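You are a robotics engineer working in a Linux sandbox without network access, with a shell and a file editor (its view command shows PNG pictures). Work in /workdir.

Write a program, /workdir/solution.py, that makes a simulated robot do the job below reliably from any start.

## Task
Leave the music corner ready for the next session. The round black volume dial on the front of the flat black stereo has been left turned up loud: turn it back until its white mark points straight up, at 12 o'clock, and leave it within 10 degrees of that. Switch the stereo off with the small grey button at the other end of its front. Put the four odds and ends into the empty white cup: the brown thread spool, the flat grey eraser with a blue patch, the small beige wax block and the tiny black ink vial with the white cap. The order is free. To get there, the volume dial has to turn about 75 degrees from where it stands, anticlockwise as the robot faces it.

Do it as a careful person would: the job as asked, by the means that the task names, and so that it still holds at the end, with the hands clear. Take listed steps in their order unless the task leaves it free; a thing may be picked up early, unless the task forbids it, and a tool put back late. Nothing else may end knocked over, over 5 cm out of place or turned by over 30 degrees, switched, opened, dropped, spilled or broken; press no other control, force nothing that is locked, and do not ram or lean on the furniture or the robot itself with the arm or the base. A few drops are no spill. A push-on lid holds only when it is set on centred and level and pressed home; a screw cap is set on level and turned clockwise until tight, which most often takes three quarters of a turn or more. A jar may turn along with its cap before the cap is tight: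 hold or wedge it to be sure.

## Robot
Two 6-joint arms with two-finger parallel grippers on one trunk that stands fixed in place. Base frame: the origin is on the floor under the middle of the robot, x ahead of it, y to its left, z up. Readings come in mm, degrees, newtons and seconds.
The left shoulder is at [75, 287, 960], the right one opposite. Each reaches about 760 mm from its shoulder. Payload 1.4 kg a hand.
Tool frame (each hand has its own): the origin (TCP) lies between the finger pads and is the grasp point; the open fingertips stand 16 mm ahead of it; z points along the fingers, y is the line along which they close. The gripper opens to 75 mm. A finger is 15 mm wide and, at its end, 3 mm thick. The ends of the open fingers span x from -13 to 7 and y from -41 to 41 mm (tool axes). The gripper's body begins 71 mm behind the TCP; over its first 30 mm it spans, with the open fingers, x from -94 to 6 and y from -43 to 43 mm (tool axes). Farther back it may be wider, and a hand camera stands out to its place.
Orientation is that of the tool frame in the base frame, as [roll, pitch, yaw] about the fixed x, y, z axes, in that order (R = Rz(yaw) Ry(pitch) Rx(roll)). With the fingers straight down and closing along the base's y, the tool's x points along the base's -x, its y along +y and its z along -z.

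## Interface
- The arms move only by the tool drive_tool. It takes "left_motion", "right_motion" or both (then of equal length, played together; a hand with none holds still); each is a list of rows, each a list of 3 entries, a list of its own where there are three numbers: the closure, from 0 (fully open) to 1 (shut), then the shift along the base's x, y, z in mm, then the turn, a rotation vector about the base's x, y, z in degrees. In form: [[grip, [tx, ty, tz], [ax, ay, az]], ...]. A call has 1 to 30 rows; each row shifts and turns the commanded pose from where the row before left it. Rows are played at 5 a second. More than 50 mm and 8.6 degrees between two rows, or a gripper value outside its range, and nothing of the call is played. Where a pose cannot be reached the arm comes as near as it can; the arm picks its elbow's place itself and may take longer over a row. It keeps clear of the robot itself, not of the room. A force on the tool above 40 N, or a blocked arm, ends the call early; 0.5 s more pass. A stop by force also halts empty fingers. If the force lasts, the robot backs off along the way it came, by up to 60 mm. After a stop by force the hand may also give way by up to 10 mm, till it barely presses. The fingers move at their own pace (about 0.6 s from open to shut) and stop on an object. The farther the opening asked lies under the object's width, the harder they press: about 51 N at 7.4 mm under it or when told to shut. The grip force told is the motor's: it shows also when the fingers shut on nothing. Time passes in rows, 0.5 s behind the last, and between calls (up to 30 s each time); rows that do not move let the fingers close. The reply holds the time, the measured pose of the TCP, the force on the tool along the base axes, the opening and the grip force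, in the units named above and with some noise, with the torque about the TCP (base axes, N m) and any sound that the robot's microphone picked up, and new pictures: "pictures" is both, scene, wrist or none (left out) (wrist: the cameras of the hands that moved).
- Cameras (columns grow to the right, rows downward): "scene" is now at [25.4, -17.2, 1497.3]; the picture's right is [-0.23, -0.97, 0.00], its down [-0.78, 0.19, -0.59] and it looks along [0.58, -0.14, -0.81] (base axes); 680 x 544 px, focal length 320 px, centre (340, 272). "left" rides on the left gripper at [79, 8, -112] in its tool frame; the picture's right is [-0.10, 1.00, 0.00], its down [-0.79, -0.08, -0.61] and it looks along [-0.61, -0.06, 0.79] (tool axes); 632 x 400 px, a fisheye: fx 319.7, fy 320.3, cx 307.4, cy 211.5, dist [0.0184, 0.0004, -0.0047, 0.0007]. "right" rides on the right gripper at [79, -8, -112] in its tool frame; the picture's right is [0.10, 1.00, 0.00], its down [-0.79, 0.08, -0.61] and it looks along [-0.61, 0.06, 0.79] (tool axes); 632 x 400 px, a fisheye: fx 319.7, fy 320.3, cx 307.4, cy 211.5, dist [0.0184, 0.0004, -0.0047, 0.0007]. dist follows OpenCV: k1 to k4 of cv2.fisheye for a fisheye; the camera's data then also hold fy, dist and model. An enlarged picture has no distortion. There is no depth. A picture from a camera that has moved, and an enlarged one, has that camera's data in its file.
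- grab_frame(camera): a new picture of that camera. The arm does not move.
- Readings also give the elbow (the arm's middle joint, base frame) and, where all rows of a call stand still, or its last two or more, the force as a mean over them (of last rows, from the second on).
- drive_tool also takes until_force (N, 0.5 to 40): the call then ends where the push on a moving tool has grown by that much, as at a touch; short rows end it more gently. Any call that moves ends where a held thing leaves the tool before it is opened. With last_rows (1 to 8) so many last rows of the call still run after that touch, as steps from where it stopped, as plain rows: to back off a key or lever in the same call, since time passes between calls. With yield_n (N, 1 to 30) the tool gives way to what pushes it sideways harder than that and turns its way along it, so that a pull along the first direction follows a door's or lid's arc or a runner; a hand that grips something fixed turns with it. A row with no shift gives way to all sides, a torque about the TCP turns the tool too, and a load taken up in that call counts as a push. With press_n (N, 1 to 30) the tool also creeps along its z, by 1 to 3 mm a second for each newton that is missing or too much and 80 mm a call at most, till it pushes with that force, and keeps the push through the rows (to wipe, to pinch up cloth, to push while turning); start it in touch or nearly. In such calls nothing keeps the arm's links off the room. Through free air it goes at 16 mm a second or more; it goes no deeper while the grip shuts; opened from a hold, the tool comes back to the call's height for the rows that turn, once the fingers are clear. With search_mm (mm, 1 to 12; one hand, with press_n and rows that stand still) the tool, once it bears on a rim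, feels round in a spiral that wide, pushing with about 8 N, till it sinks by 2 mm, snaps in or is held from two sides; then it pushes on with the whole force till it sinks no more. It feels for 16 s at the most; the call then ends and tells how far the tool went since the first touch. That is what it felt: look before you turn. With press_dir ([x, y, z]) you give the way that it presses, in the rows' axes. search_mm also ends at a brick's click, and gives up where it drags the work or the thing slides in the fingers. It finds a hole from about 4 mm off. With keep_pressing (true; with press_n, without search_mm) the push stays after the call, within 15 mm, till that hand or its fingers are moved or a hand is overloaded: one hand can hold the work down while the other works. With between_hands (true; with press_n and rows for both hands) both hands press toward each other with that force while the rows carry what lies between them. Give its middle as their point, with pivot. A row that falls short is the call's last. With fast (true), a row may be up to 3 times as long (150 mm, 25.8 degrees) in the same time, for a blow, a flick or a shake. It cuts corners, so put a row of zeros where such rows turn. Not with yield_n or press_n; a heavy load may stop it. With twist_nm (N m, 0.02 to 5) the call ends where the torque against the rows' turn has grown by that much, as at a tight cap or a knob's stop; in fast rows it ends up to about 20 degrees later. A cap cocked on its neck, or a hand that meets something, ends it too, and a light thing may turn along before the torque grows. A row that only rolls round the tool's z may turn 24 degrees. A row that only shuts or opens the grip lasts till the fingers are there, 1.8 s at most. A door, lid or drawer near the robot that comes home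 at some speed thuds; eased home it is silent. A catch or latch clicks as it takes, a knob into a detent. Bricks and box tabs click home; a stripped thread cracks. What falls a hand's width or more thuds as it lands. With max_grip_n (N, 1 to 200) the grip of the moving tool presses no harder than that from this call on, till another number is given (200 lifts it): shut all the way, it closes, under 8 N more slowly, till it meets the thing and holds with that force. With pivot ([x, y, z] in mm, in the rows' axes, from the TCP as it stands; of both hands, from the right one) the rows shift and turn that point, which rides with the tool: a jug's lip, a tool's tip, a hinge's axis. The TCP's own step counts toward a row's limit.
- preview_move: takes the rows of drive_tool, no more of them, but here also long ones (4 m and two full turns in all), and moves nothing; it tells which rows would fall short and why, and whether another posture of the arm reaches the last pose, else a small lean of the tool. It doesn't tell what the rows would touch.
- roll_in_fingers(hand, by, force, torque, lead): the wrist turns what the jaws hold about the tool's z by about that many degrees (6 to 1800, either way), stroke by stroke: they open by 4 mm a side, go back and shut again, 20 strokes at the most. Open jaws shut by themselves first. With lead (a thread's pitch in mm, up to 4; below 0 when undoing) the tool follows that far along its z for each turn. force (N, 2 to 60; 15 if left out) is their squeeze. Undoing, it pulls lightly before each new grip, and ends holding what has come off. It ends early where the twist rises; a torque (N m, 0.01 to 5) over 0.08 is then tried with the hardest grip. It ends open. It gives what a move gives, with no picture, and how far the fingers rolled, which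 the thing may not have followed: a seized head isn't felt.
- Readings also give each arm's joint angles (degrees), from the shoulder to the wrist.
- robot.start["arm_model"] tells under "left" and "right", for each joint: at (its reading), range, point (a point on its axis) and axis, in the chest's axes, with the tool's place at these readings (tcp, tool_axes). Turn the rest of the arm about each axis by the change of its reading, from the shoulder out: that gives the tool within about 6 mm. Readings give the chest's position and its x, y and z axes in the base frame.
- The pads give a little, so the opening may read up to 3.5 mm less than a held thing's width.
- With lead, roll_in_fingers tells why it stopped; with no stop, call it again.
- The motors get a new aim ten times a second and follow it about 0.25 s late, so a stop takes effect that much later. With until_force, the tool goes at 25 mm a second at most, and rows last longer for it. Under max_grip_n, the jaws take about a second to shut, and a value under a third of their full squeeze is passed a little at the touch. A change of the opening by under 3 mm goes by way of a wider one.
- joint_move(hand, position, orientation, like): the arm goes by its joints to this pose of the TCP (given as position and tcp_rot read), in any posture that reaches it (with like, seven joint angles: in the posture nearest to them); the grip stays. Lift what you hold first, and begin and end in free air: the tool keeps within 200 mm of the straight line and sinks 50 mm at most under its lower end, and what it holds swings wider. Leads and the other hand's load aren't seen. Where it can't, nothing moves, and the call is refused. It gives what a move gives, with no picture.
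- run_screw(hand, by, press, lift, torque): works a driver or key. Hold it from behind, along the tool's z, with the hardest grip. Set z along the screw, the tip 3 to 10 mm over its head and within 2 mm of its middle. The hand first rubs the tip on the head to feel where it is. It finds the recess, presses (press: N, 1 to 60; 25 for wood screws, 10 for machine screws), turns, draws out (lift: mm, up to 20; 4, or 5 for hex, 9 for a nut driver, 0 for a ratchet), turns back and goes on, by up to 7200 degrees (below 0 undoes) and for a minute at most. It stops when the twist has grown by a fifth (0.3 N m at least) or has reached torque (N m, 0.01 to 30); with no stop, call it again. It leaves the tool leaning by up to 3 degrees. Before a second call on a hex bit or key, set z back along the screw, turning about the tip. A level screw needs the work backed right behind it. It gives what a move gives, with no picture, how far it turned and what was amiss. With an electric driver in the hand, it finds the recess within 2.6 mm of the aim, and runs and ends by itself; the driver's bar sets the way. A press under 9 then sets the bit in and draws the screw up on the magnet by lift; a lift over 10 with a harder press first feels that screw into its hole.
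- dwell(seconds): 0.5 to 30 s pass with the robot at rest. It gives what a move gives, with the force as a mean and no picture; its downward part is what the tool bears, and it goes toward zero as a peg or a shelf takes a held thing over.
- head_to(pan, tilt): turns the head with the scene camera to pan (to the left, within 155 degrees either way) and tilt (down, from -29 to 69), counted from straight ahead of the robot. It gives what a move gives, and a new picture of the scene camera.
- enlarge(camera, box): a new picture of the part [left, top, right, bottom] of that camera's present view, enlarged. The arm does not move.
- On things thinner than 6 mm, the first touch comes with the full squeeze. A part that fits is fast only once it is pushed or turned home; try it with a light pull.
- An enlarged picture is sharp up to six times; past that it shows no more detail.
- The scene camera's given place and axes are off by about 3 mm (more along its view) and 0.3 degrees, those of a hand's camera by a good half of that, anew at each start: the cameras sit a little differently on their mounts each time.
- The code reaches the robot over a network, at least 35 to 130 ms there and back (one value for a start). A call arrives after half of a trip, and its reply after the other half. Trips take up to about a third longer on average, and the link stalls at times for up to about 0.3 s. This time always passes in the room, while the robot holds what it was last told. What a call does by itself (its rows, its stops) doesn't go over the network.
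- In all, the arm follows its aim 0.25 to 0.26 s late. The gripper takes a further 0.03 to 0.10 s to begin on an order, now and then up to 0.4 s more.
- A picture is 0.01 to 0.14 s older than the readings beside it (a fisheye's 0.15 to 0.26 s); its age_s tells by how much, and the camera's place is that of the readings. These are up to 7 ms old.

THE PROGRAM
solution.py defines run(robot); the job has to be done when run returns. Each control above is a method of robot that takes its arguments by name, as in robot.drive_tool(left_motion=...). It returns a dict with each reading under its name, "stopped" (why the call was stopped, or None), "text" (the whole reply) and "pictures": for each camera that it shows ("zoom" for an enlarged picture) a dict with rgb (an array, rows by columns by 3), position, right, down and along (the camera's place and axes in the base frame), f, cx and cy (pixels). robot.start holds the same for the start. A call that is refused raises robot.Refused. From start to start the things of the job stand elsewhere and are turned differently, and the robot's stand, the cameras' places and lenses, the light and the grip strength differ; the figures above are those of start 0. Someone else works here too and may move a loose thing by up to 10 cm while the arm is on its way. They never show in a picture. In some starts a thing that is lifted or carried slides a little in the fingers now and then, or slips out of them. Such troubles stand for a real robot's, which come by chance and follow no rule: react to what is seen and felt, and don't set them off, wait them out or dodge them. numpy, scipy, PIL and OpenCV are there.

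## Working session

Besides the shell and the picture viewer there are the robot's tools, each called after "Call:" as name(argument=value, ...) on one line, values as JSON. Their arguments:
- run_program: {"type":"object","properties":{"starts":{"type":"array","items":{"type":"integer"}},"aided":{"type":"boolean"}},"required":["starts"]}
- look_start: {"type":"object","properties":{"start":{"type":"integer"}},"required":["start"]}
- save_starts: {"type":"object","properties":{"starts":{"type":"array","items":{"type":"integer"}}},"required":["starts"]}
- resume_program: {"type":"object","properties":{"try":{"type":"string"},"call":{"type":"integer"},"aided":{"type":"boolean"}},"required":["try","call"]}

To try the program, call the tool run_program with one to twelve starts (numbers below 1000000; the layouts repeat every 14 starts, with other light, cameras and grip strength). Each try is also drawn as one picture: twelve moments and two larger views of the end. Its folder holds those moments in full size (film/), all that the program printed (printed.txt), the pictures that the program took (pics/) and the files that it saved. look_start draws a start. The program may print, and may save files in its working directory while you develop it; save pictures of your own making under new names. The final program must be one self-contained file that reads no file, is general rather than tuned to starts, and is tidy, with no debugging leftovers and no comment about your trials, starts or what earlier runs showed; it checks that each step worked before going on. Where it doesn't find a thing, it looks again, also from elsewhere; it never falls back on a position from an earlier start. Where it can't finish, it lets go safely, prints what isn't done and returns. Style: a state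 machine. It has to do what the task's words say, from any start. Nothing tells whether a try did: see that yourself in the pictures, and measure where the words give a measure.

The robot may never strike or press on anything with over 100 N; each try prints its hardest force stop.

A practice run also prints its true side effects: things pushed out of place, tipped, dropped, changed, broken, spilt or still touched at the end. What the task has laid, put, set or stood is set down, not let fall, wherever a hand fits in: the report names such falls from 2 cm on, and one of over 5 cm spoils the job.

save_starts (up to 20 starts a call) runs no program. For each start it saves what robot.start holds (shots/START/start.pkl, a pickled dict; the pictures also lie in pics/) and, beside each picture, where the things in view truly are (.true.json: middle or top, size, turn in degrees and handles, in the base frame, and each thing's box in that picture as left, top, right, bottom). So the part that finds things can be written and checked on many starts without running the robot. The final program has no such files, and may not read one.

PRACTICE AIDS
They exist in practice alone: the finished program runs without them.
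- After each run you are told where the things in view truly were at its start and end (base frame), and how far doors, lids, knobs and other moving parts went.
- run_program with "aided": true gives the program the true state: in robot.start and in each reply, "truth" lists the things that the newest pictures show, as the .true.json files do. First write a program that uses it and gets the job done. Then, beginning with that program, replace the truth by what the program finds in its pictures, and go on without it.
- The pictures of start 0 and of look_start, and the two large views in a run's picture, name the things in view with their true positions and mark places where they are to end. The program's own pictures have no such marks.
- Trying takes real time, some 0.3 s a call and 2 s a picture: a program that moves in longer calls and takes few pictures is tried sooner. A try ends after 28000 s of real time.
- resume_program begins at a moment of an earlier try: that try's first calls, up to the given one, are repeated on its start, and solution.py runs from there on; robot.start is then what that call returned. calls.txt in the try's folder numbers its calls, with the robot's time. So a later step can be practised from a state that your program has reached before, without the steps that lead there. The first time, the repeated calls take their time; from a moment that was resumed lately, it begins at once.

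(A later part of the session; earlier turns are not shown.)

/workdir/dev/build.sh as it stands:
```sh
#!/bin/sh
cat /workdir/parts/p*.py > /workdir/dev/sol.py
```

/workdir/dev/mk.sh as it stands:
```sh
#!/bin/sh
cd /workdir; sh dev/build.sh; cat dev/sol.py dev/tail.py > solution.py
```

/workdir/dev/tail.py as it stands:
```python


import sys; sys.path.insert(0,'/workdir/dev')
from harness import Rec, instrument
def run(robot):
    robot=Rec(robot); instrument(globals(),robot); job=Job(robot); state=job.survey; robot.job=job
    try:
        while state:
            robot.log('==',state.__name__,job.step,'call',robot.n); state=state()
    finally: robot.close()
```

```bash
cd /workdir; cat parts/p6_job.py
```

```text
# ---------------------------------------------------------------- the job

ODDS = ("vial", "spool", "wax", "eraser")  # the flat eraser goes in last and lies on the others
STEPS = {**{name: f"the {name} is not in the cup" for name in ODDS},
         "dial": "the dial's mark is not at 12 o'clock", "button": "the stereo is not switched off"}
PARK = {side: (np.array([240.0, -350.0 * sign, 970.0]), facing(-15 * sign, 5)) for side, sign in MIRROR.items()}
LOOKOUTS = (("right", 25), ("right", -5), ("right", 50), ("left", -20), ("left", -45))
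GRIP_N = 20.0
GOOD_GAP = 10.0
MOST_SHIFT = 40.0  # of the cup from its place, when it is in the way
DIAL_TOLERANCE, BACKLASH = 4.0, 0.5
MOST_TRIES = 7


def roomiest(plans):
    """Of these (pose or None, arm), the first with enough room, else the one with most."""
    best = None, None
    for pose, arm in plans:
        if pose and (best[0] is None or pose.gap > best[0].gap):
            best = pose, arm
            if pose.gap >= GOOD_GAP:
                break
    return best


class Job:
    """The state machine: each state is a method that returns the next one."""

    def __init__(self, robot):
        self.robot = robot
        self.arms = {side: Arm(robot, side) for side in MIRROR}
        self.scene = self.desk = self.cup_home = None
        self.things = {}  # what stands on the desk, by name
        self.spots = {}   # what is in the cup: its place there, its radius and its height
        self.angle = None  # of the dial's mark
        self.done, self.tries = set(), Counter()
        self.step = self.arm = self.pose = self.origin = self.shift = None

    # Helpers.

    def park(self):
        for side, arm in self.arms.items():
            if norm(arm.pos - PARK[side][0]) > 30:
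                arm.travel(*PARK[side])
                if norm(arm.aim[0] - arm.read[0]) > 14:
                    arm.aim = arm.read

    def zoom(self, point, focal):
        half = np.array(self.scene.clear.shape[::-1]) / 2
        reach = half * self.scene.focal[0] / focal
        middle = np.clip(self.scene.project(point), reach, 2 * half - reach)
        box = [int(round(edge)) for edge in (*(middle - reach), *(middle + reach))]
        return View(self.robot.enlarge(camera="scene", box=box)["pictures"]["zoom"])

    def others(self, *names):
        return [thing for name, thing in self.things.items() if name not in ("stereo", *names)]

    def hiders(self):
        return [self.things[name] for name in ("case", "cup") if name in self.things]

    def note(self, thing):
        self.things[thing.name] = thing
        self.done.discard(thing.name)
        self.spots.pop(thing.name, None)
        if thing.name == "stereo":
            self.things["case"] = Thing("case", thing.place((STEREO_D / 2, 0, STEREO_H / 2)), thing.rot)
            for name, at in (("dial", DIAL_AT), ("button", BUTTON_AT)):
                self.things[name] = Thing(name, thing.place(at), thing.rot)

    def close_up(self, name):
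        view = self.zoom(self.things[name].pos, 1900)
        found = find_control(view, self.things[name])
        if found.score > 0.25:
            self.things[name] = found
        return view

    def look(self):
        return self.arm.look(self.desk, self.others())

    def still_there(self, name):
        """Looks at a thing with the hand's camera. False if it is no longer where it was."""
        view, located = self.look()
        thing = self.things[name]
        known = visible(view, [t for t in self.others(name) if norm(t.pos - view.pos) < norm(thing.pos - view.pos)])
        known *= self.desk.backdrop(view)
        if in_sight(view, thing, known) < 0.45:
            return True
        seen = fit(view, thing, known)
        if seen.score < 0.5 or norm(seen.pos - thing.pos) > (9 if located else 16):
            return False
        seen.pos = (seen.pos + thing.pos) / 2 if located else seen.pos
        self.things[name] = seen
        return True

    def come_over(self, name):
        """Brings the open fingers just over the planned hold. False if the thing is no longer there."""
        arm, pose = self.arm, self.pose
        hold = pose.pos - self.things[name].pos
        height = self.things[name].points[:, 2].max() + TIP + 10
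        arm.open_to(pose.opening)
        if not (arm.travel(vantage(arm, pose), pose.rot) and self.still_there(name)):
            return False
        hover = (self.things[name].pos + hold) * (1, 1, 0) + height * Z
        if not (arm.go(lifted(hover, pose.rot), pose.rot) and arm.go(hover, pose.rot) and self.still_there(name)):
            return False
        pose.pos = self.things[name].pos + hold
        arm.settle(np.array([*pose.pos[:2], height - 3]), (2, 2, 8))
        return True

    def best_pose(self, obstacles):
        """The pose for the present step, or None, and its arm."""
        planner, sides = {"dial": (plan_pinch, ["right"]), "button": (plan_press, ["left"])}.get(
            self.step, (plan_pick, MIRROR))
        return roomiest((planner(self.arms[side], self.things[self.step], obstacles), self.arms[side]) for side in sides)

    def shift_hold(self, shift):
        return roomiest((plan_shift(arm, self.things["cup"], shift, self.others("cup")), arm) for arm in self.arms.values())

    def best_shift(self):
        """A small shift of the cup to a free place on the desk that leaves the step enough room, or None."""
        cup, rest = self.things["cup"], self.others("cup", self.step)
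        if self.cup_home is None or norm(cup.pos - self.cup_home) > MOST_SHIFT + 12:
            self.cup_home = cup.pos
        best, most = None, GOOD_GAP - 2 if self.pose is None else self.pose.gap + 3
        for distance in (0.6 * MOST_SHIFT, MOST_SHIFT):
            for shift in self.cup_home - cup.pos + spin(Z, range(0, 360, 30)) @ (distance, 0, 0):
                way = [cup.moved(shift * part) for part in (0.5, 1.0)]
                if (norm(shift) < 8 or not self.desk.holds(way[1].pos + rings((CUP_R + 10, 0))).all()
                        or min(at.distance(t.points).min() for at in way for t in self.others("cup")) < 10):
                    continue
                pose = self.best_pose([way[1], *rest])[0]
                if pose and pose.gap > most and self.shift_hold(shift)[0]:
                    best, most = shift, pose.gap
            if most > GOOD_GAP + 3:
                break
        return best

    def holding(self):
        return self.arm.opening > self.pose.width - 9

    # States that look and decide.

    def survey(self):
        """With both arms out of the way, sees where everything is and what is done."""
        self.park()
        self.scene = View(self.robot.head_to(pan=-7, tilt=52)["pictures"]["scene"])
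        wide = self.zoom((580, -70, DESK), 700)
        self.things = {}
        stereo = find(wide, "stereo", least=0.4)
        if stereo:
            self.note(stereo)
            self.angle = mark_angle(self.close_up("dial"), self.things["dial"])
            if self.angle is not None and abs(self.angle) < DIAL_TOLERANCE + 2 * ("dial" in self.done):
                self.done.add("dial")
            else:
                self.done.discard("dial")
            if not displays_lit(wide, stereo):
                self.done.add("button")
            elif "dial" in self.done or self.tries["dial"] >= MOST_TRIES:
                self.close_up("button")
        close = self.zoom(stereo.place((-140, -200, 0)) if stereo else (570, -150, DESK), 1150)
        for name in ("cup", *ODDS):
            least = 0.72 if name in self.done else 0.6
            found = find(close, name, self.hiders(), least) or find(wide, name, self.hiders(), least)
            if found:
                self.note(found)
        self.desk = DeskMap([wide, close], self.others())
        return self.choose

    def choose(self):
        for self.step in STEPS:
            if self.step not in self.done and self.tries[self.step] < MOST_TRIES:
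                self.tries[self.step] += 1
                return self.search
        return self.finish

    def search(self):
        """Looks with the hands' cameras, from above the desk, for whatever the step needs and is missing."""
        needed = ("stereo", "cup", self.step) if self.step in ODDS else ("stereo",)
        in_cup = False
        for side, azimuth in LOOKOUTS:
            missing = [name for name in needed if name not in self.things]
            if not missing:
                break
            self.arm = self.arms[side]
            self.arm.travel(SHOULDER[side] + spin(Z, azimuth) @ (430, 0, -10), facing(azimuth, 10))
            view, _ = self.look()
            for name in missing:
                found = find(view, name, self.hiders(), 0.4 if name == "stereo" else 0.6)
                if found:
                    self.note(found)
            in_cup |= self.step in ODDS and "cup" in self.things and shows_in_cup(view, self.things["cup"], self.step)
            self.park()
        if all(name in self.things for name in needed):
            return self.plan
        if in_cup and self.step not in self.things:
            self.done.add(self.step)
        self.tries[self.step] += 2
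        return self.survey

    def plan(self):
        """Chooses the hand and its pose for the step; where the cup is in the way, has it shifted first."""
        self.pose, self.arm = self.best_pose(self.others(self.step))
        if (self.pose is None or self.pose.gap < GOOD_GAP) and "cup" in self.things:
            self.shift = self.best_shift()
            if self.shift is not None:
                return self.shift_cup
        if self.pose is None:
            self.tries[self.step] += 2
            return self.survey
        return {"dial": self.reach_dial, "button": self.press}.get(self.step, self.approach)

    def shift_cup(self):
        pose, arm = self.pose, self.arm = self.shift_hold(self.shift)
        if not self.come_over("cup"):
            return self.withdraw
        arm.advance(pose.pos, -Z, 12, 12)
        arm.open_to(0, max_grip_n=GRIP_N)
        if 1 < arm.opening < 12:
            goal = arm.pos + self.shift
            arm.nudge(14 * Z)
            arm.nudge(self.shift)
            arm.advance(goal - 3 * Z, -Z, 5, 14)
        arm.open_to(pose.opening)
        return self.withdraw

    # States that put a thing into the cup.

    def approach(self):
        return self.grip if self.come_over(self.step) else self.withdraw

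    def grip(self):
        arm, pose = self.arm, self.pose
        arm.advance(pose.pos, -Z, 12, 14)
        arm.open_to(0, max_grip_n=GRIP_N)
        if not -7 < arm.opening - pose.width < 6:
            arm.open_to(pose.opening)
            return self.withdraw
        arm.load = held(self.things.pop(self.step), arm.pos, arm.rot, arm.opening)
        self.origin = Pose(arm.pos, arm.rot, pose.opening, width=arm.opening)
        self.pose = self.origin
        arm.rise(HANGING)
        return self.carry if self.holding() else self.withdraw

    def carry(self):
        arm, cup = self.arm, self.things["cup"]
        last = all(name in self.done for name in ODDS if name != self.step)
        pose = plan_place(arm, self.origin.width, cup, list(self.spots.values()), self.others("cup"), last)
        if pose is None:
            return self.put_back
        self.pose, drop = pose, pose.pos - cup.pos
        arm.travel(vantage(arm, pose, HANGING), pose.rot)
        if not self.holding():
            return self.withdraw
        if not self.still_there("cup"):
            return self.refind_cup
        pose.pos = self.things["cup"].pos + drop
        hover = pose.pos + (DESK + CUP_H + 12 - carried(arm.load.points, pose.pos, pose.rot)[:, 2].min()) * Z
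        if not (arm.go(lifted(pose.pos, pose.rot, HANGING), pose.rot) and arm.go(hover, pose.rot) and self.holding()):
            return self.put_back if self.holding() else self.withdraw
        if not self.still_there("cup"):
            return self.refind_cup
        pose.pos = self.things["cup"].pos + drop
        arm.settle(np.array([*pose.pos[:2], hover[2] - 3]), (1.5, 1.5, 8))
        return self.release

    def release(self):
        arm, cup = self.arm, self.things["cup"]
        arm.advance(self.pose.pos, -Z, 8, 6)
        points = carried(arm.load.points, arm.pos, arm.rot)
        if self.holding() and points[:, 2].min() > DESK + CUP_H - 12:
            return self.put_back
        arm.open_to(self.pose.opening)
        self.done.add(self.step)
        size = arm.load.kind.size
        self.spots[self.step] = (points.mean(0) - cup.pos) * (1, 1, 0), size[0] / 2 + 1, size[2]
        return self.withdraw

    def refind_cup(self):
        """The cup has been moved: finds it again from the head, the load still in the hand."""
        self.tries[self.step] += 1
        self.arm.rise(HANGING)
        self.park()
        close = self.zoom(self.things["cup"].pos, 1150)
        cup = find(close, "cup", [self.things["case"]], 0.6)
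        if not self.holding():
            return self.withdraw
        if cup is None or self.tries[self.step] > MOST_TRIES:
            return self.put_back
        self.note(cup)
        return self.carry

    def put_back(self):
        arm, origin = self.arm, self.origin
        arm.rise(HANGING)
        arm.travel(lifted(origin.pos, origin.rot, HANGING), origin.rot)
        self.look()
        arm.go(origin.pos + 30 * Z, origin.rot)
        arm.advance(origin.pos, -Z, 8, 10)
        arm.open_to(origin.opening)
        return self.withdraw

    def withdraw(self):
        self.arm.load = None
        self.arm.rise()
        return self.survey

    # States that work the stereo.

    def come_before(self, way, run_up):
        """Brings the fingers to the start of the last part of the way. False if their true place isn't known."""
        arm, pose = self.arm, self.pose
        ready = pose.pos - run_up * way
        arm.open_to(pose.opening, max_grip_n=GRIP_N)
        if not arm.travel(lifted(ready, pose.rot), pose.rot):
            return False
        located = self.look()[1]
        if not arm.go(ready + 15 * Z, pose.rot) or not (self.look()[1] or located):
            return False
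        arm.go(ready, pose.rot)
        arm.settle(ready, (3, 3, 4))
        return True

    def strokes(self):
        count = int(abs(self.angle) / STROKE) + 1
        return [self.angle / count + np.sign(self.angle) * BACKLASH] * count

    def reach_dial(self):
        if self.angle is None:
            return self.survey
        pose, dial = self.pose, self.things["dial"]
        start = spin(dial.rot[:, 0], self.strokes()[0] / 2)
        pose.pos, pose.rot = dial.pos + start @ (pose.pos - dial.pos), start @ pose.rot
        return self.turn_dial if self.come_before(way_in(pose.rot, dial), RUN_UP) else self.withdraw

    def turn_dial(self):
        arm, pose, dial = self.arm, self.pose, self.things["dial"]
        axis = dial.rot[:, 0]
        arm.advance(pose.pos, way_in(pose.rot, dial), 7, 12)
        for count, stroke in enumerate(self.strokes()):
            if count:
                arm.open_to(pose.opening)
                arm.swing(dial.pos, stroke * axis)
                arm.settle(pose.pos, (3, 3, 3), tries=2)
            arm.open_to(0, max_grip_n=GRIP_N)
            if not -8 < arm.opening - pose.width < 4 or not arm.swing(dial.pos, -stroke * axis):
                break
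        arm.open_to(pose.opening)
        arm.nudge(8 * Z - RUN_UP * way_in(arm.rot, dial))
        return self.withdraw

    def press(self):
        inward = self.things["button"].rot[:, 0]
        if self.come_before(inward, 20):
            self.arm.advance(self.pose.pos + 12 * inward, inward, 3, 9)
            self.arm.nudge(20 * Z - 25 * inward)
        return self.withdraw

    def finish(self):
        left = [text for step, text in STEPS.items() if step not in self.done]
        print("Not done: " + "; ".join(left) + "." if left else "The music corner is ready.")


def run(robot):
    state = Job(robot).survey
    while state:
        state = state()
```

```bash
cd /workdir; cat dev/pl4.py dev/harness.py dev/lg.sh; cat dev/mont.py
```

```text
from pl import *
import pickle
class D:
    def holds(s,p): return p[...,0]-p[...,1]>370
for s in map(int,sys.argv[1].split(',')):
    T=world(s); j=Job.__new__(Job); j.arms={'right':A,'left':L}; j.things=T; j.desk=D(); j.cup_home=None; j.tries=Counter(); taken=[]; line=f'{s:2d} '; t0=time.time()
    for j.step in STEPS:
        r=j.plan()
        if r.__name__=='shift_cup':
            line+=f'|SHIFT{j.shift[:2]}'; T['cup']=T['cup'].moved(j.shift); r=j.plan()
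        p=j.pose
        if p is None: line+=f'|{j.step} NONE'; continue
        line+=f'|{j.step[:2]}{j.arm.side[0]}{ang(p.rot)}g{p.gap:.0f}'
        if j.step in ODDS:
            t=T.pop(j.step); j.arm.load=held(t,p.pos,p.rot,p.width); q=plan_place(j.arm,p.width,T['cup'],taken,j.others('cup'),j.step=='eraser')
            if q is None: line+=' NOPLACE'; continue
            P=carried(j.arm.load.points,q.pos,q.rot); spot=(P.mean(0)-T['cup'].pos)*(1,1,0); taken.append((spot,t.kind.size[0]/2+1,t.kind.size[2]))
            line+=f'>{ang(q.rot)}r{norm(spot):.0f}f{P[:,2].min()-764:.0f}'
    print(line.replace('[ ','['),f'{time.time()-t0:.0f}s',flush=True)
# dev only: records calls
import sys, pickle, time
import numpy as np
np.set_printoptions(precision=1,suppress=True,linewidth=220)
class Rec:
    def __init__(s,robot):
        s._r=robot; s.start=robot.start; s.Refused=robot.Refused; s.n=0; s.calls=[]; s.truth={}; s.f=open('log.txt','w')
        s._t(robot.start)
    def _t(s,r):
        for t in r.get('truth') or []: s.truth[t['name']]=t
    def log(s,*a): print(*a,file=s.f,flush=True)
    def __getattr__(s,name):
        def call(**k):
            r=getattr(s._r,name)(**k); s.n+=1; s._t(r)
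            q={a:b for a,b in r.items() if a!='pictures'}; s.calls.append((name,k,q))
            extra=[l for l in r.get('text','').split('\n') if (':' not in l or 'heard' in l or 'reach' in l)]
            for h in ('left','right'):
                if h+'_motion' in k:
                    rows=k[h+'_motion']
                    s.log(f"  #{s.n} {h[0]} n{len(rows)} g{rows[-1][0]:.2f} d{np.sum([x[1] for x in rows],0)} -> {np.array(r[h+'_position'])} w{r[h+'_opening']} G{r[h+'_grasp_force']} F{np.array(r[h+'_ft_force'])}",r['stopped'] or '',*extra)
            return r
        return call
    def close(s): pickle.dump(s.calls,open('calls.pkl','wb')); s.f.close()
NM={'cup':'mixing cup','wax':'wax block','spool':'thread spool','vial':'ink vial','eraser':'eraser','dial':'volume dial','button':'stereo power button'}
def peek(s,side,name):
    if not s.truth: return ''
    s.truth.pop(NM[name],None); s.grab_frame(camera=side)
    return ' '.join(f"{n}{np.array(t['centre'])} t{t.get('tilt')} {t.get('foot_top_z')} {t.get('now','')}" for n in (name,'cup') for t in [s.truth.get(NM[n])] if t)
Rec.peek=peek
_orig={}
def instrument(G,robot):
    log=robot.log; Job,Arm=G['Job'],G['Arm']; rotvec=G['rotvec']
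    def wrap(owner,name,after,before=None):
        get=(lambda:owner[name]) if isinstance(owner,dict) else (lambda:getattr(owner,name))
        f=_orig.setdefault((id(owner),name),get())
        def g(*a,**k):
            b=before(*a,**k) if before else None
            r=f(*a,**k); after(r,b,*a,**k); return r
        g.__name__=name
        if isinstance(owner,dict): owner[name]=g
        else: setattr(owner,name,g)
    def ang(R): return np.array([G['heading'](np.cross(R[:,1],[0,0,1])),np.degrees(np.arccos(-R[2,2])),np.degrees(np.arcsin(R[2,1]))]).round()
    def tr(n):
        t=robot.truth.get(NM.get(n)); return '' if not t else f"(T{np.array(t['centre']).astype(int)}"+(f" t{t['tilt']}" if t.get('tilt') else '')+(f" now {t['now']}" if 'now' in t else '')+')'
    def sv(r,b,j):
        log('SURVEY',*[f'{n}{t.pos[:2].round()}{t.score:.2f}'+('' if t.upright else 'LYING') for n,t in j.things.items() if n not in('case','button')],'angle',j.angle and round(j.angle,1),sorted(j.done))
        if robot.truth: log('TRUTH',*[n+tr(n) for n in NM if n!='button'])
    wrap(Job,'survey',sv)
    wrap(Arm,'look',lambda r,b,a,*x:log('LOOK',r[1],rotvec(a.bend),a.offset))
    last={}
    wrap(G,'fit',lambda r,b,*a,**k:last.update(fit=r))
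    wrap(Job,'still_there',lambda r,b,j,n:log('THERE',n,r,'hidden' if 'fit' not in last else '%.2f %s'%(last['fit'].score,(j.things[n].pos-b if r else last['fit'].pos-b)[:2]),tr(n)),lambda j,n:(last.clear(),j.things[n].pos.copy())[1])
    wrap(Job,'plan',lambda r,b,j:log('PLAN',j.step,r.__name__,j.pose and f'{j.arm.side} {j.pose.pos} {ang(j.pose.rot)} gap {j.pose.gap:.0f} open {j.pose.opening:.0f}',j.shift if r.__name__=='shift_cup' else ''))
    for n in ('plan_place',):
        wrap(G,n,lambda r,b,a,*x,n=n:log('PLAN',n,a.side,r and f'{r.pos} {ang(r.rot)} gap {r.gap:.0f} open {r.opening:.0f}'+(f" above {G['carried'](a.load.points,r.pos,r.rot)[:,2].min()-764:.0f}" if n=='plan_place' else '')))
    wrap(Arm,'advance',lambda r,b,a,pos,*x:log('ADVANCED miss',a.pos-pos,'lag',a.read[0]-a.aim[0],robot.peek(a.side,robot.job.step) if a.load else ''))
    wrap(Arm,'settle',lambda r,b,a,pos,*x,**k:log('SETTLED',a.pos-pos))
    wrap(Arm,'swing',lambda r,b,a,*x:log('SWUNG',r,'off',a.pos-robot.job.pose.pos,'rot',rotvec(a.rot@robot.job.pose.rot.T),'w',a.opening,robot.peek(a.side,'dial').split(' cup')[0].split()[-1:]))
#!/bin/sh
# compact log
grep -v "^  #" $1/log.txt | grep -v "^== \(choose\|search\|survey\)" | tr -s ' ' | sed 's/\[ /[/g; s/\. / /g; s/\.\]/]/g' | cut -c1-${2:-220}
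grep "^  #" $1/log.txt | grep -v "F\[[^]]*\] *$" | tr -s ' ' | cut -c1-200
import sys,cv2,numpy as np,glob
# usage: mont.py cols scale crop(l,t,r,b or -) files...
cols=int(sys.argv[1]); s=float(sys.argv[2]); crop=sys.argv[3]; ims=[]
for f in sys.argv[4:]:
    im=cv2.imread(f)
    if crop!='-': l,t,r,b=map(int,crop.split(',')); im=im[t:b,l:r]
    im=cv2.resize((255*(im/255.)**0.65).astype(np.uint8),None,fx=s,fy=s,interpolation=cv2.INTER_CUBIC if s>1 else cv2.INTER_AREA)
    cv2.putText(im,f.split('/')[-1][:-4],(3,14),0,0.5,(0,255,255)); ims.append(im)
h=max(i.shape[0] for i in ims); w=max(i.shape[1] for i in ims)
ims=[np.pad(i,((0,h-i.shape[0]),(0,w-i.shape[1]),(0,0))) for i in ims]
while len(ims)%cols: ims.append(ims[0]*0)
cv2.imwrite('/workdir/dev/o.png',np.vstack([np.hstack(ims[i:i+cols]) for i in range(0,len(ims),cols)]))
```

```bash
cd /workdir; sh dev/mk.sh; ls runs; python3 -c "import numpy; print(numpy.__version__)"
```

```text
002_start1
003_start0
004_start0
005_start0
005_start10
005_start15
006_start1
007_start30
007_start31
007_start32
007_start33
007_start34
007_start35
007_start36
007_start37
007_start39
007_start40
007_start41
007_start52
008_start1
008_start4
009_start1
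010_start1
011_start1
012_start2
013_start1
013_start4
2.3.5
```

Call:
run_program(starts=[0,3,7], aided=true)

```text
start 0: the program ran to its end; ended at 390 s after 303 calls; force stops 0; side effects: none; picture: runs/014_start0/film.png
truly, at the start (base frame, mm): thread spool middle [566.0, -28.0, 778.0], turned -45.0 degrees; mixing cup middle [556.0, -196.0, 796.0], turned -57.0 degrees; eraser middle [671.0, -189.0, 766.0], turned 1.0 degrees; wax block middle [491.0, -116.0, 783.0], turned -34.0 degrees; ink vial middle [509.0, -268.0, 777.0], turned -45.0 degrees; volume dial middle [706.0, -153.0, 786.0], turned to 75.0 degrees (shut -120.0, open 120.0); stereo power button middle [714.0, 192.0, 786.0], slid to -0.0 (shut 0.0, open 4.0); craft foam sheet middle [389.0, -304.0, 761.0]; vial cap middle [509.0, -269.0, 793.0], turned -45.0 degrees; craft foam sheet middle [269.0, -424.0, 761.0]; blank pulpboard coaster middle [485.0, -456.0, 761.0], turned -40.0 degrees
truly, at the end (base frame, mm): thread spool middle [514.0, -222.0, 782.0], turned -28.0 degrees; mixing cup middle [530.0, -207.0, 796.0], turned -46.0 degrees; eraser middle [545.0, -210.0, 786.0], turned -100.0 degrees; wax block middle [518.0, -188.0, 787.0], turned 60.0 degrees; volume dial middle [706.0, -153.0, 786.0], turned to 2.4 degrees (shut -120.0, open 120.0); stereo power button middle [714.0, 192.0, 786.0], slid to -0.0 (shut 0.0, open 4.0); craft foam sheet middle [269.0, -424.0, 761.0]; craft foam sheet middle [389.0, -304.0, 761.0]; ink pad middle [403.0, -530.0, 767.0], turned -45.0 degrees; rubber stamp middle [354.0, -587.0, 799.0], turned -35.0 degrees; blank pulpboard coaster middle [485.0, -456.0, 761.0], turned -40.0 degrees; baren middle [39.0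, -562.0, 790.0], turned -45.0 degrees; vial cap middle [545.0, -187.0, 797.0], turned -65.0 degrees; paper sheet middle [232.0, -695.0, 760.0]
truly, parts that move: volume dial turns from -120 (shut) to 120 (open) degrees: 75 at the start, 2.3 to 75 on the way, 2.4 at the end; stereo power button slides from 0 (shut) to 4 (open) mm: -0 at the start, -0 to 3.3 on the way, -0 at the end; left hutch drawer slides from 0 (shut) to 130 (open) mm: 0 at the start, 0 to 0 on the way, 0 at the end
The music corner is ready.

start 3: the program ran to its end; ended at 425 s after 301 calls; force stops 0; side effects: none; picture: runs/014_start3/film.png
truly, at the start (base frame, mm): thread spool middle [601.0, 7.0, 778.0], turned -45.0 degrees; mixing cup middle [535.0, -34.0, 796.0], turned -41.0 degrees; eraser middle [667.0, -166.0, 766.0], turned -54.0 degrees; wax block middle [521.0, -129.0, 783.0], turned -41.0 degrees; ink vial middle [545.0, -233.0, 777.0], turned -45.0 degrees; volume dial middle [741.0, -118.0, 786.0], turned to 75.0 degrees (shut -120.0, open 120.0); craft foam sheet middle [424.0, -269.0, 761.0]; craft foam sheet middle [304.0, -389.0, 761.0]; vial cap middle [545.0, -233.0, 793.0], turned -45.0 degrees; blank pulpboard coaster middle [520.0, -421.0, 761.0], turned -40.0 degrees; ink pad middle [439.0, -495.0, 767.0], turned -45.0 degrees
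truly, at the end (base frame, mm): thread spool middle [601.0, 7.0, 778.0], turned -45.0 degrees; mixing cup middle [540.0, -54.0, 796.0], turned -42.0 degrees; eraser middle [530.0, -57.0, 792.0], turned -5.0 degrees; wax block middle [530.0, -63.0, 775.0], turned -110.0 degrees; ink vial middle [564.0, -50.0, 775.0], turned 11.0 degrees; volume dial middle [741.0, -118.0, 786.0], turned to 1.1 degrees (shut -120.0, open 120.0); stereo power button middle [750.0, 227.0, 786.0], slid to -0.0 (shut 0.0, open 4.0); craft foam sheet middle [304.0, -389.0, 761.0]; craft foam sheet middle [424.0, -269.0, 761.0]; rubber stamp middle [389.0, -551.0, 799.0], turned -35.0 degrees; baren middle [74.0, -527.0, 790.0], turned -45.0 degrees; ink pad middle [439.0, -495.0, 767.0], turned -45.0 degrees; blank pulpboard coaster middle [520.0, -421.0, 761.0], turned -40.0 degrees; paper sheet middle [267.0, -660.0, 760.0]
truly, parts that move: volume dial turns from -120 (shut) to 120 (open) degrees: 75 at the start, 1.1 to 75.1 on the way, 1.1 at the end; stereo power button slides from 0 (shut) to 4 (open) mm: -0 at the start, -0 to 2.3 on the way, -0 at the end; left hutch drawer slides from 0 (shut) to 130 (open) mm: 0 at the start, 0 to 0 on the way, 0 at the end
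Not done: the spool is not in the cup.

start 7: the program ran to its end; ended at 315 s after 248 calls; force stops 0; side effects: none; picture: runs/014_start7/film.png
truly, at the start (base frame, mm): thread spool middle [566.0, -28.0, 778.0], turned -45.0 degrees; mixing cup middle [549.0, -139.0, 796.0], turned -84.0 degrees; eraser middle [712.0, -250.0, 766.0], turned 20.0 degrees; wax block middle [488.0, -214.0, 783.0], turned 76.0 degrees; ink vial middle [509.0, -269.0, 777.0], turned -45.0 degrees; volume dial middle [705.0, -153.0, 786.0], turned to 75.0 degrees (shut -120.0, open 120.0); stereo power button middle [714.0, 192.0, 786.0], slid to -0.0 (shut 0.0, open 4.0); craft foam sheet middle [389.0, -304.0, 761.0]; vial cap middle [509.0, -269.0, 793.0], turned -45.0 degrees; craft foam sheet middle [269.0, -424.0, 761.0]; blank pulpboard coaster middle [484.0, -456.0, 761.0], turned -40.0 degrees; ink pad middle [403.0, -530.0, 767.0], turned -45.0 degrees; rubber stamp middle [354.0, -587.0, 799.0], turned -35.0 degrees
truly, at the end (base frame, mm): thread spool middle [552.0, -128.0, 782.0], turned -91.0 degrees; mixing cup middle [541.0, -118.0, 796.0], turned -80.0 degrees; eraser middle [541.0, -116.0, 811.0], turned 28.0 degrees; wax block middle [516.0, -121.0, 787.0], turned 94.0 degrees; ink vial middle [549.0, -98.0, 781.0], turned -28.0 degrees; volume dial middle [705.0, -153.0, 786.0], turned to -1.7 degrees (shut -120.0, open 120.0); stereo power button middle [714.0, 192.0, 786.0], slid to -0.0 (shut 0.0, open 4.0); craft foam sheet middle [269.0, -424.0, 761.0]; craft foam sheet middle [389.0, -304.0, 761.0]; ink pad middle [403.0, -530.0, 767.0], turned -45.0 degrees; rubber stamp middle [354.0, -587.0, 799.0], turned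 -35.0 degrees; blank pulpboard coaster middle [484.0, -456.0, 761.0], turned -40.0 degrees; baren middle [39.0, -562.0, 790.0], turned -45.0 degrees; paper sheet middle [231.0, -695.0, 760.0]; vial cap middle [549.0, -98.0, 797.0], turned -28.0 degrees; paint bottle middle [570.0, -628.0, 1091.0], turned -26.0 degrees
truly, parts that move: volume dial turns from -120 (shut) to 120 (open) degrees: 75 at the start, -1.7 to 75 on the way, -1.7 at the end; stereo power button slides from 0 (shut) to 4 (open) mm: -0 at the start, -0 to 2.4 on the way, -0 at the end; left hutch drawer slides from 0 (shut) to 130 (open) mm: 0 at the start, 0 to 0 on the way, 0 at the end
The music corner is ready.
```

```bash
cd /workdir; sh dev/lg.sh runs/014_start3 200
```

```text
SURVEY stereo[749 51]0.67 dial[738 -120]0.54 cup[534 -38]0.94 vial[545 -236]0.72 spool[602 4]0.91 wax[521 -132]0.81 eraser[665 -170]0.79 angle 74.4 []
TRUTH cup(T[535 -34 796]) wax(T[521 -129 783]) spool(T[601 7 778]) vial(T[545 -233 777]) eraser(T[667 -166 766]) dial(T[741 -118 786] now 75.0)
== plan vial call 6
PLAN vial approach right [540.6 -236.9 782.9] [7 28 0] gap 39 open 50 
== approach vial call 6
LOOK True [1 -1.3 -0.9] [-4.5 -3 2.6]
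THERE vial True 0.79 [0.2 0.5] (T[545 -233 777])
LOOK True [1.1 -1.2 -0.9] [-4.8 -2.1 3.3]
THERE vial True 0.82 [-0.4 0.2] (T[545 -233 777])
SETTLED [0.1 -0.5 3.3]
== grip vial call 15
ADVANCED miss [-0.8 -0.2 0.4] lag [2.6 -3.2 6.7] 
== carry vial call 21
PLAN plan_place right [542.5 -25.9 808 ] [53 38 0] gap 29 open 28 above 22
LOOK True [1.4 -0.3 -1.1] [-4.5 -5.5 2.6]
THERE cup True 0.93 [0.8 0.8] (T[535 -34 796])
LOOK True [1.1 -0.3 -1.1] [-4 -5.7 2.4]
THERE cup True 0.87 [1.4 0.5] (T[535 -34 796])
SETTLED [-0 -0.9 2.3]
== release vial call 29
ADVANCED miss [4.7 2.6 33.3] lag [6.4 2.3 13.3] vial[554 -13 837] t8 [818.0, 856.0] cup[537 -32 799] t4 [759.0, 838.0] 
== withdraw vial call 35
SURVEY stereo[748 50]0.67 dial[738 -120]0.54 cup[538 -35]0.91 spool[602 4]0.87 wax[521 -132]0.80 eraser[667 -171]0.78 angle 75.4 ['vial']
TRUTH cup(T[539 -31 796]) wax(T[521 -129 783]) spool(T[601 7 778]) vial(T[562 -27 775] t99) eraser(T[667 -166 766]) dial(T[741 -118 786] now 75.0)
== plan spool call 41
PLAN spool shift_cup left [601 10 788.7] [-77 56 0] gap 5 open 42 [-0 -24 0]
== shift_cup spool call 41
LOOK True [1.3 -1 -0.9] [-4.5 -3.3 2.8]
THERE cup True 0.93 [-0.6 -0.1] (T[539 -31 796])
LOOK True [1.3 -1 -1 ] [-4.8 -2.4 2.6]
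THERE cup True 0.92 [0 0] (T[539 -31 796])
SETTLED [-1 -0.3 -0.7]
ADVANCED miss [-0.2 -0.7 -1 ] lag [2.2 -0.7 7.2] 
ADVANCED miss [1.2 -0.2 2.6] lag [2.4 2.3 8.9] 
== withdraw spool call 62
SURVEY stereo[749 51]0.67 dial[738 -120]0.54 cup[539 -58]0.89 spool[602 4]0.86 wax[521 -133]0.80 eraser[666 -169]0.79 angle 74.3 ['vial']
TRUTH cup(T[540 -54 796]) wax(T[521 -129 783]) spool(T[601 7 778]) vial(T[563 -50 775] t99) eraser(T[667 -166 766]) dial(T[741 -118 786] now 75.0)
== plan spool call 68
PLAN spool approach left [599.7 9.4 789.1] [-71 52 0] gap 14 open 54 
== approach spool call 68
LOOK True [-1.2 -2.1 5 ] [-2.4 -3.2 9.2]
THERE spool False 0.38 [0 -5] (T[601 7 778])
== withdraw spool call 72
SURVEY stereo[749 51]0.67 dial[739 -120]0.55 cup[539 -58]0.89 spool[602 4]0.88 wax[522 -132]0.80 eraser[667 -170]0.78 angle 74.7 ['vial']
TRUTH cup(T[540 -54 796]) wax(T[521 -129 783]) spool(T[601 7 778]) vial(T[563 -50 775] t99) eraser(T[667 -166 766]) dial(T[741 -118 786] now 75.0)
== plan spool call 78
PLAN spool approach left [599.7 9.4 789.1] [-71 52 0] gap 14 open 54 
== approach spool call 78
LOOK True [-1.2 -2.2 4.9] [-1.5 -3.7 8.2]
THERE spool False 0.37 [0 -6] (T[601 7 778])
== withdraw spool call 82
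SURVEY stereo[749 51]0.67 dial[738 -120]0.54 cup[539 -58]0.89 spool[601 4]0.88 wax[521 -133]0.80 eraser[666 -171]0.78 angle 74.3 ['vial']
TRUTH cup(T[540 -54 796]) wax(T[521 -129 783]) spool(T[601 7 778]) vial(T[563 -50 775] t99) eraser(T[667 -166 766]) dial(T[741 -118 786] now 75.0)
== plan spool call 88
PLAN spool approach left [599.5 9.3 789.1] [-71 52 0] gap 14 open 54 
== approach spool call 88
LOOK True [-1.2 -2.2 4.9] [-1.7 -3.6 8 ]
THERE spool False 0.35 [0 -5.2] (T[601 7 778])
== withdraw spool call 92
SURVEY stereo[749 54]0.67 dial[738 -120]0.53 cup[539 -58]0.89 spool[602 4]0.88 wax[521 -133]0.80 eraser[667 -171]0.78 angle 74.4 ['vial']
TRUTH cup(T[540 -54 796]) wax(T[521 -129 783]) spool(T[601 7 778]) vial(T[563 -50 775] t99) eraser(T[667 -166 766]) dial(T[741 -118 786] now 75.0)
== plan spool call 98
PLAN spool approach left [599.5 9.6 789.1] [-71 52 0] gap 14 open 54 
== approach spool call 98
LOOK True [-1.1 -2.2 4.9] [-1 -3.7 8 ]
THERE spool False 0.38 [0 -5] (T[601 7 778])
== withdraw spool call 102
SURVEY stereo[749 48]0.67 dial[738 -120]0.55 cup[539 -58]0.89 spool[601 4]0.87 wax[521 -133]0.80 eraser[667 -171]0.78 angle 72.9 ['vial']
TRUTH cup(T[540 -54 796]) wax(T[521 -129 783]) spool(T[601 7 778]) vial(T[563 -50 775] t99) eraser(T[667 -166 766]) dial(T[741 -118 786] now 75.0)
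== plan spool call 108
PLAN spool approach left [599.5 9.4 789.1] [-71 52 0] gap 14 open 54 
== approach spool call 108
LOOK True [-1.2 -2.3 4.9] [-2 -3.2 8 ]
THERE spool False 0.36 [-0.5 -4.8] (T[601 7 778])
== withdraw spool call 112
SURVEY stereo[749 49]0.67 dial[738 -120]0.55 cup[539 -58]0.89 spool[602 4]0.88 wax[521 -132]0.80 eraser[667 -170]0.79 angle 73.8 ['vial']
TRUTH cup(T[540 -54 796]) wax(T[521 -129 783]) spool(T[601 7 778]) vial(T[563 -50 775] t99) eraser(T[667 -166 766]) dial(T[741 -118 786] now 75.0)
== plan spool call 118
PLAN spool approach left [599.6 9.6 789.1] [-71 52 0] gap 14 open 54 
== approach spool call 118
LOOK True [-1.2 -2.2 4.9] [-1.7 -3.5 8.2]
THERE spool False 0.37 [-0.8 -5 ] (T[601 7 778])
== withdraw spool call 122
SURVEY stereo[749 52]0.67 dial[738 -120]0.54 cup[539 -58]0.89 spool[602 4]0.88 wax[521 -132]0.79 eraser[667 -171]0.78 angle 73.8 ['vial']
TRUTH cup(T[540 -54 796]) wax(T[521 -129 783]) spool(T[601 7 778]) vial(T[563 -50 775] t99) eraser(T[667 -166 766]) dial(T[741 -118 786] now 75.0)
== plan wax call 128
PLAN wax approach right [518.5 -136 802.4] [56 28 0] gap 17 open 50 
== approach wax call 128
LOOK True [1.6 -0 -1.2] [-3.4 -5.3 1.9]
THERE wax True 0.70 [-0.1 -0.5] (T[521 -129 783])
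LOOK True [1.5 -0.1 -1.3] [-3.5 -4.4 2.3]
THERE wax True 0.78 [0 0] (T[521 -129 783])
SETTLED [1.9 0.7 4.2]
== grip wax call 137
ADVANCED miss [-0.2 0 0.7] lag [1.5 -1.6 7 ] 
== carry wax call 142
PLAN plan_place right [547.3 -67.2 819.9] [-33 30 0] gap 47 open 29 above 14
LOOK True [-0.5 -1.6 -0.5] [-4 0 2.3]
THERE cup True 0.86 [-0.2 0.1] (T[540 -54 796])
LOOK True [-0.4 -1.6 -0.6] [-4.5 2.2 2.3]
THERE cup True 0.82 [-0.4 0.5] (T[540 -54 796])
SETTLED [-1.4 0 -1.5]
== release wax call 149
ADVANCED miss [1.8 0.6 5 ] lag [1.1 0.5 6.5] wax[554 -66 804] t3 [780.0, 828.0] cup[540 -54 796] t0 [760.0, 832.0] 
== withdraw wax call 160
SURVEY stereo[749 49]0.67 dial[738 -120]0.56 cup[539 -58]0.87 spool[602 4]0.87 eraser[667 -170]0.79 angle 72.8 ['vial', 'wax']
TRUTH cup(T[540 -54 796]) wax(T[530 -63 775] t90) spool(T[601 7 778]) vial(T[564 -49 775] t97) eraser(T[667 -166 766]) dial(T[741 -118 786] now 75.0)
== plan eraser call 166
PLAN eraser approach right [662.2 -172.6 777.7] [30 44 0] gap 28 open 50 
== approach eraser call 166
LOOK True [1.3 -0.6 -0.9] [-6 -3.7 1.9]
THERE eraser True 0.96 [-0.8 0.5] (T[667 -166 766])
LOOK True [1.3 -0.6 -1 ] [-5.9 -3.4 2 ]
THERE eraser True 0.93 [0.2 0.8] (T[667 -166 766])
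SETTLED [-0.7 0.4 0.4]
== grip eraser call 176
ADVANCED miss [0.7 0.3 -0.9] lag [3.5 -1 10.8] 
== carry eraser call 181
PLAN plan_place right [527.1 -60.3 832 ] [87 34 0] gap 57 open 29 above 47
LOOK True [1.1 0.8 -1.5] [-0.9 -6.3 -0.6]
THERE cup True 0.95 [0.1 -1 ] (T[540 -54 796])
LOOK True [1.3 1 -1.3] [-2.3 -5.5 0.9]
THERE cup True 0.92 [-0.2 0.4] (T[540 -54 796])
SETTLED [-0.4 -1 3 ]
== release eraser call 189
ADVANCED miss [0.2 -0.1 -0.2] lag [1.9 -2.2 6.5] eraser[530 -56 819] t9 [810.0, 829.0] cup[540 -54 796] t0 [760.0, 832.0] 
== withdraw eraser call 196
SURVEY stereo[749 52]0.67 dial[738 -120]0.54 cup[539 -58]0.89 spool[602 4]0.88 angle 74.3 ['eraser', 'vial', 'wax']
TRUTH cup(T[540 -54 796]) wax(T[530 -63 775] t90) spool(T[601 7 778]) vial(T[564 -50 775] t97) eraser(T[530 -57 792]) dial(T[741 -118 786] now 75.0)
== plan dial call 202
PLAN dial reach_dial right [730.9 -123.7 792 ] [0 56 30] gap 15 open 45 
== reach_dial dial call 202
LOOK True [0.3 -1.3 -0.9] [-7.1 -1.7 0.7]
LOOK True [0.2 -1.1 -1 ] [-7.9 1 1.1]
SETTLED [-1.4 -0.1 -1.6]
== turn_dial dial call 211
ADVANCED miss [-1.1 -0.4 1.8] lag [-3.7 -6.6 14.8] 
SWUNG False off [-2.6 2.8 3.9] rot [-11.6 1.1 1.1] w 31.4 ['62.1']
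== withdraw dial call 223
SURVEY stereo[749 52]0.67 dial[738 -120]0.54 cup[539 -58]0.89 spool[602 4]0.88 angle 64.9 ['eraser', 'vial', 'wax']
TRUTH cup(T[540 -54 796]) wax(T[530 -63 775] t90) spool(T[601 7 778]) vial(T[564 -50 775] t97) eraser(T[530 -57 792]) dial(T[741 -118 786] now 66.2)
== plan dial call 229
PLAN dial reach_dial right [729.5 -123 792 ] [-3 56 30] gap 15 open 45 
== reach_dial dial call 229
LOOK True [0.4 -1.4 -0.9] [-7 -2 1.1]
LOOK True [0.4 -1.3 -1 ] [-6.6 -2.2 1.5]
SETTLED [0.1 -1.5 3.8]
== turn_dial dial call 238
ADVANCED miss [0.2 -0.3 1.2] lag [-2.2 -4.6 10.3] 
SWUNG True off [0.4 1.5 -0.2] rot [-16.8 0.4 0.2] w 31.3 ['49.7']
SWUNG True off [0.3 0.5 -3 ] rot [-1.2 0.1 0.7] w 45.3 ['49.7']
SETTLED [0.3 0.6 -2.8]
SWUNG True off [0.8 2.4 -3.3] rot [-16.9 -0 0.3] w 31.8 ['33.5']
SWUNG True off [0.1 -0.7 -3.5] rot [-1.5 0.3 0.5] w 45.3 ['33.5']
SETTLED [-0 -0.2 -2.9]
SWUNG True off [0.4 3.1 -3.9] rot [-16.8 0.1 0.1] w 31.4 ['17.2']
SWUNG True off [0.3 3.9 -2.7] rot [-1 0.2 0.7] w 45.5 ['17.2']
SETTLED [0.8 2 -2.4]
SWUNG True off [-0.4 2.7 -6.2] rot [-16.7 0 0.2] w 32.0 ['1.1']
== withdraw dial call 270
SURVEY stereo[749 48]0.68 dial[738 -120]0.55 cup[539 -58]0.89 spool[601 4]0.87 angle -0.4 ['dial', 'eraser', 'vial', 'wax']
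TRUTH cup(T[540 -54 796]) wax(T[530 -63 775] t90) spool(T[601 7 778]) vial(T[564 -50 775] t97) eraser(T[530 -57 792]) dial(T[741 -118 786] now 1.1)
== plan button call 277
PLAN button press left [727.3 221.7 792.3] [-90 67 67] gap 18 open 0 
== press button call 277
LOOK True [-1.5 -1.4 2.1] [-5.8 -4.9 12.8]
LOOK False [-1.5 -1.4 2.1] [-5.8 -4.9 12.8]
SETTLED [-2.4 0.4 2.7]
ADVANCED miss [-5.5 0.5 0.3] lag [-0.5 -2.3 8 ] 
== withdraw button call 295
SURVEY stereo[751 51]0.78 dial[739 -120]0.52 cup[539 -58]0.89 spool[602 4]0.88 angle 0.3 ['button', 'dial', 'eraser', 'vial', 'wax']
TRUTH cup(T[540 -54 796]) wax(T[530 -63 775] t90) spool(T[601 7 778]) vial(T[564 -50 775] t97) eraser(T[530 -57 792]) dial(T[741 -118 786] now 1.1)
== finish button call 301
 #220 r n4 g1.00 d[0. 1.8 0.6] -> [ 736.2 -122.7 794.2] w31.4 G16.9 F[-8.4 -3.7 7. ] right hand out of reach, approached as far as the arm can: row 4 (row 4: the arm is stretched; short by 1.0 mm and 
 #294 l n1 g1.00 d[ 3. -0.4 -0.2] -> [739.6 227.2 779.7] w0.1 G0.1 F[-8.9 1.6 3.8] heard: click
```

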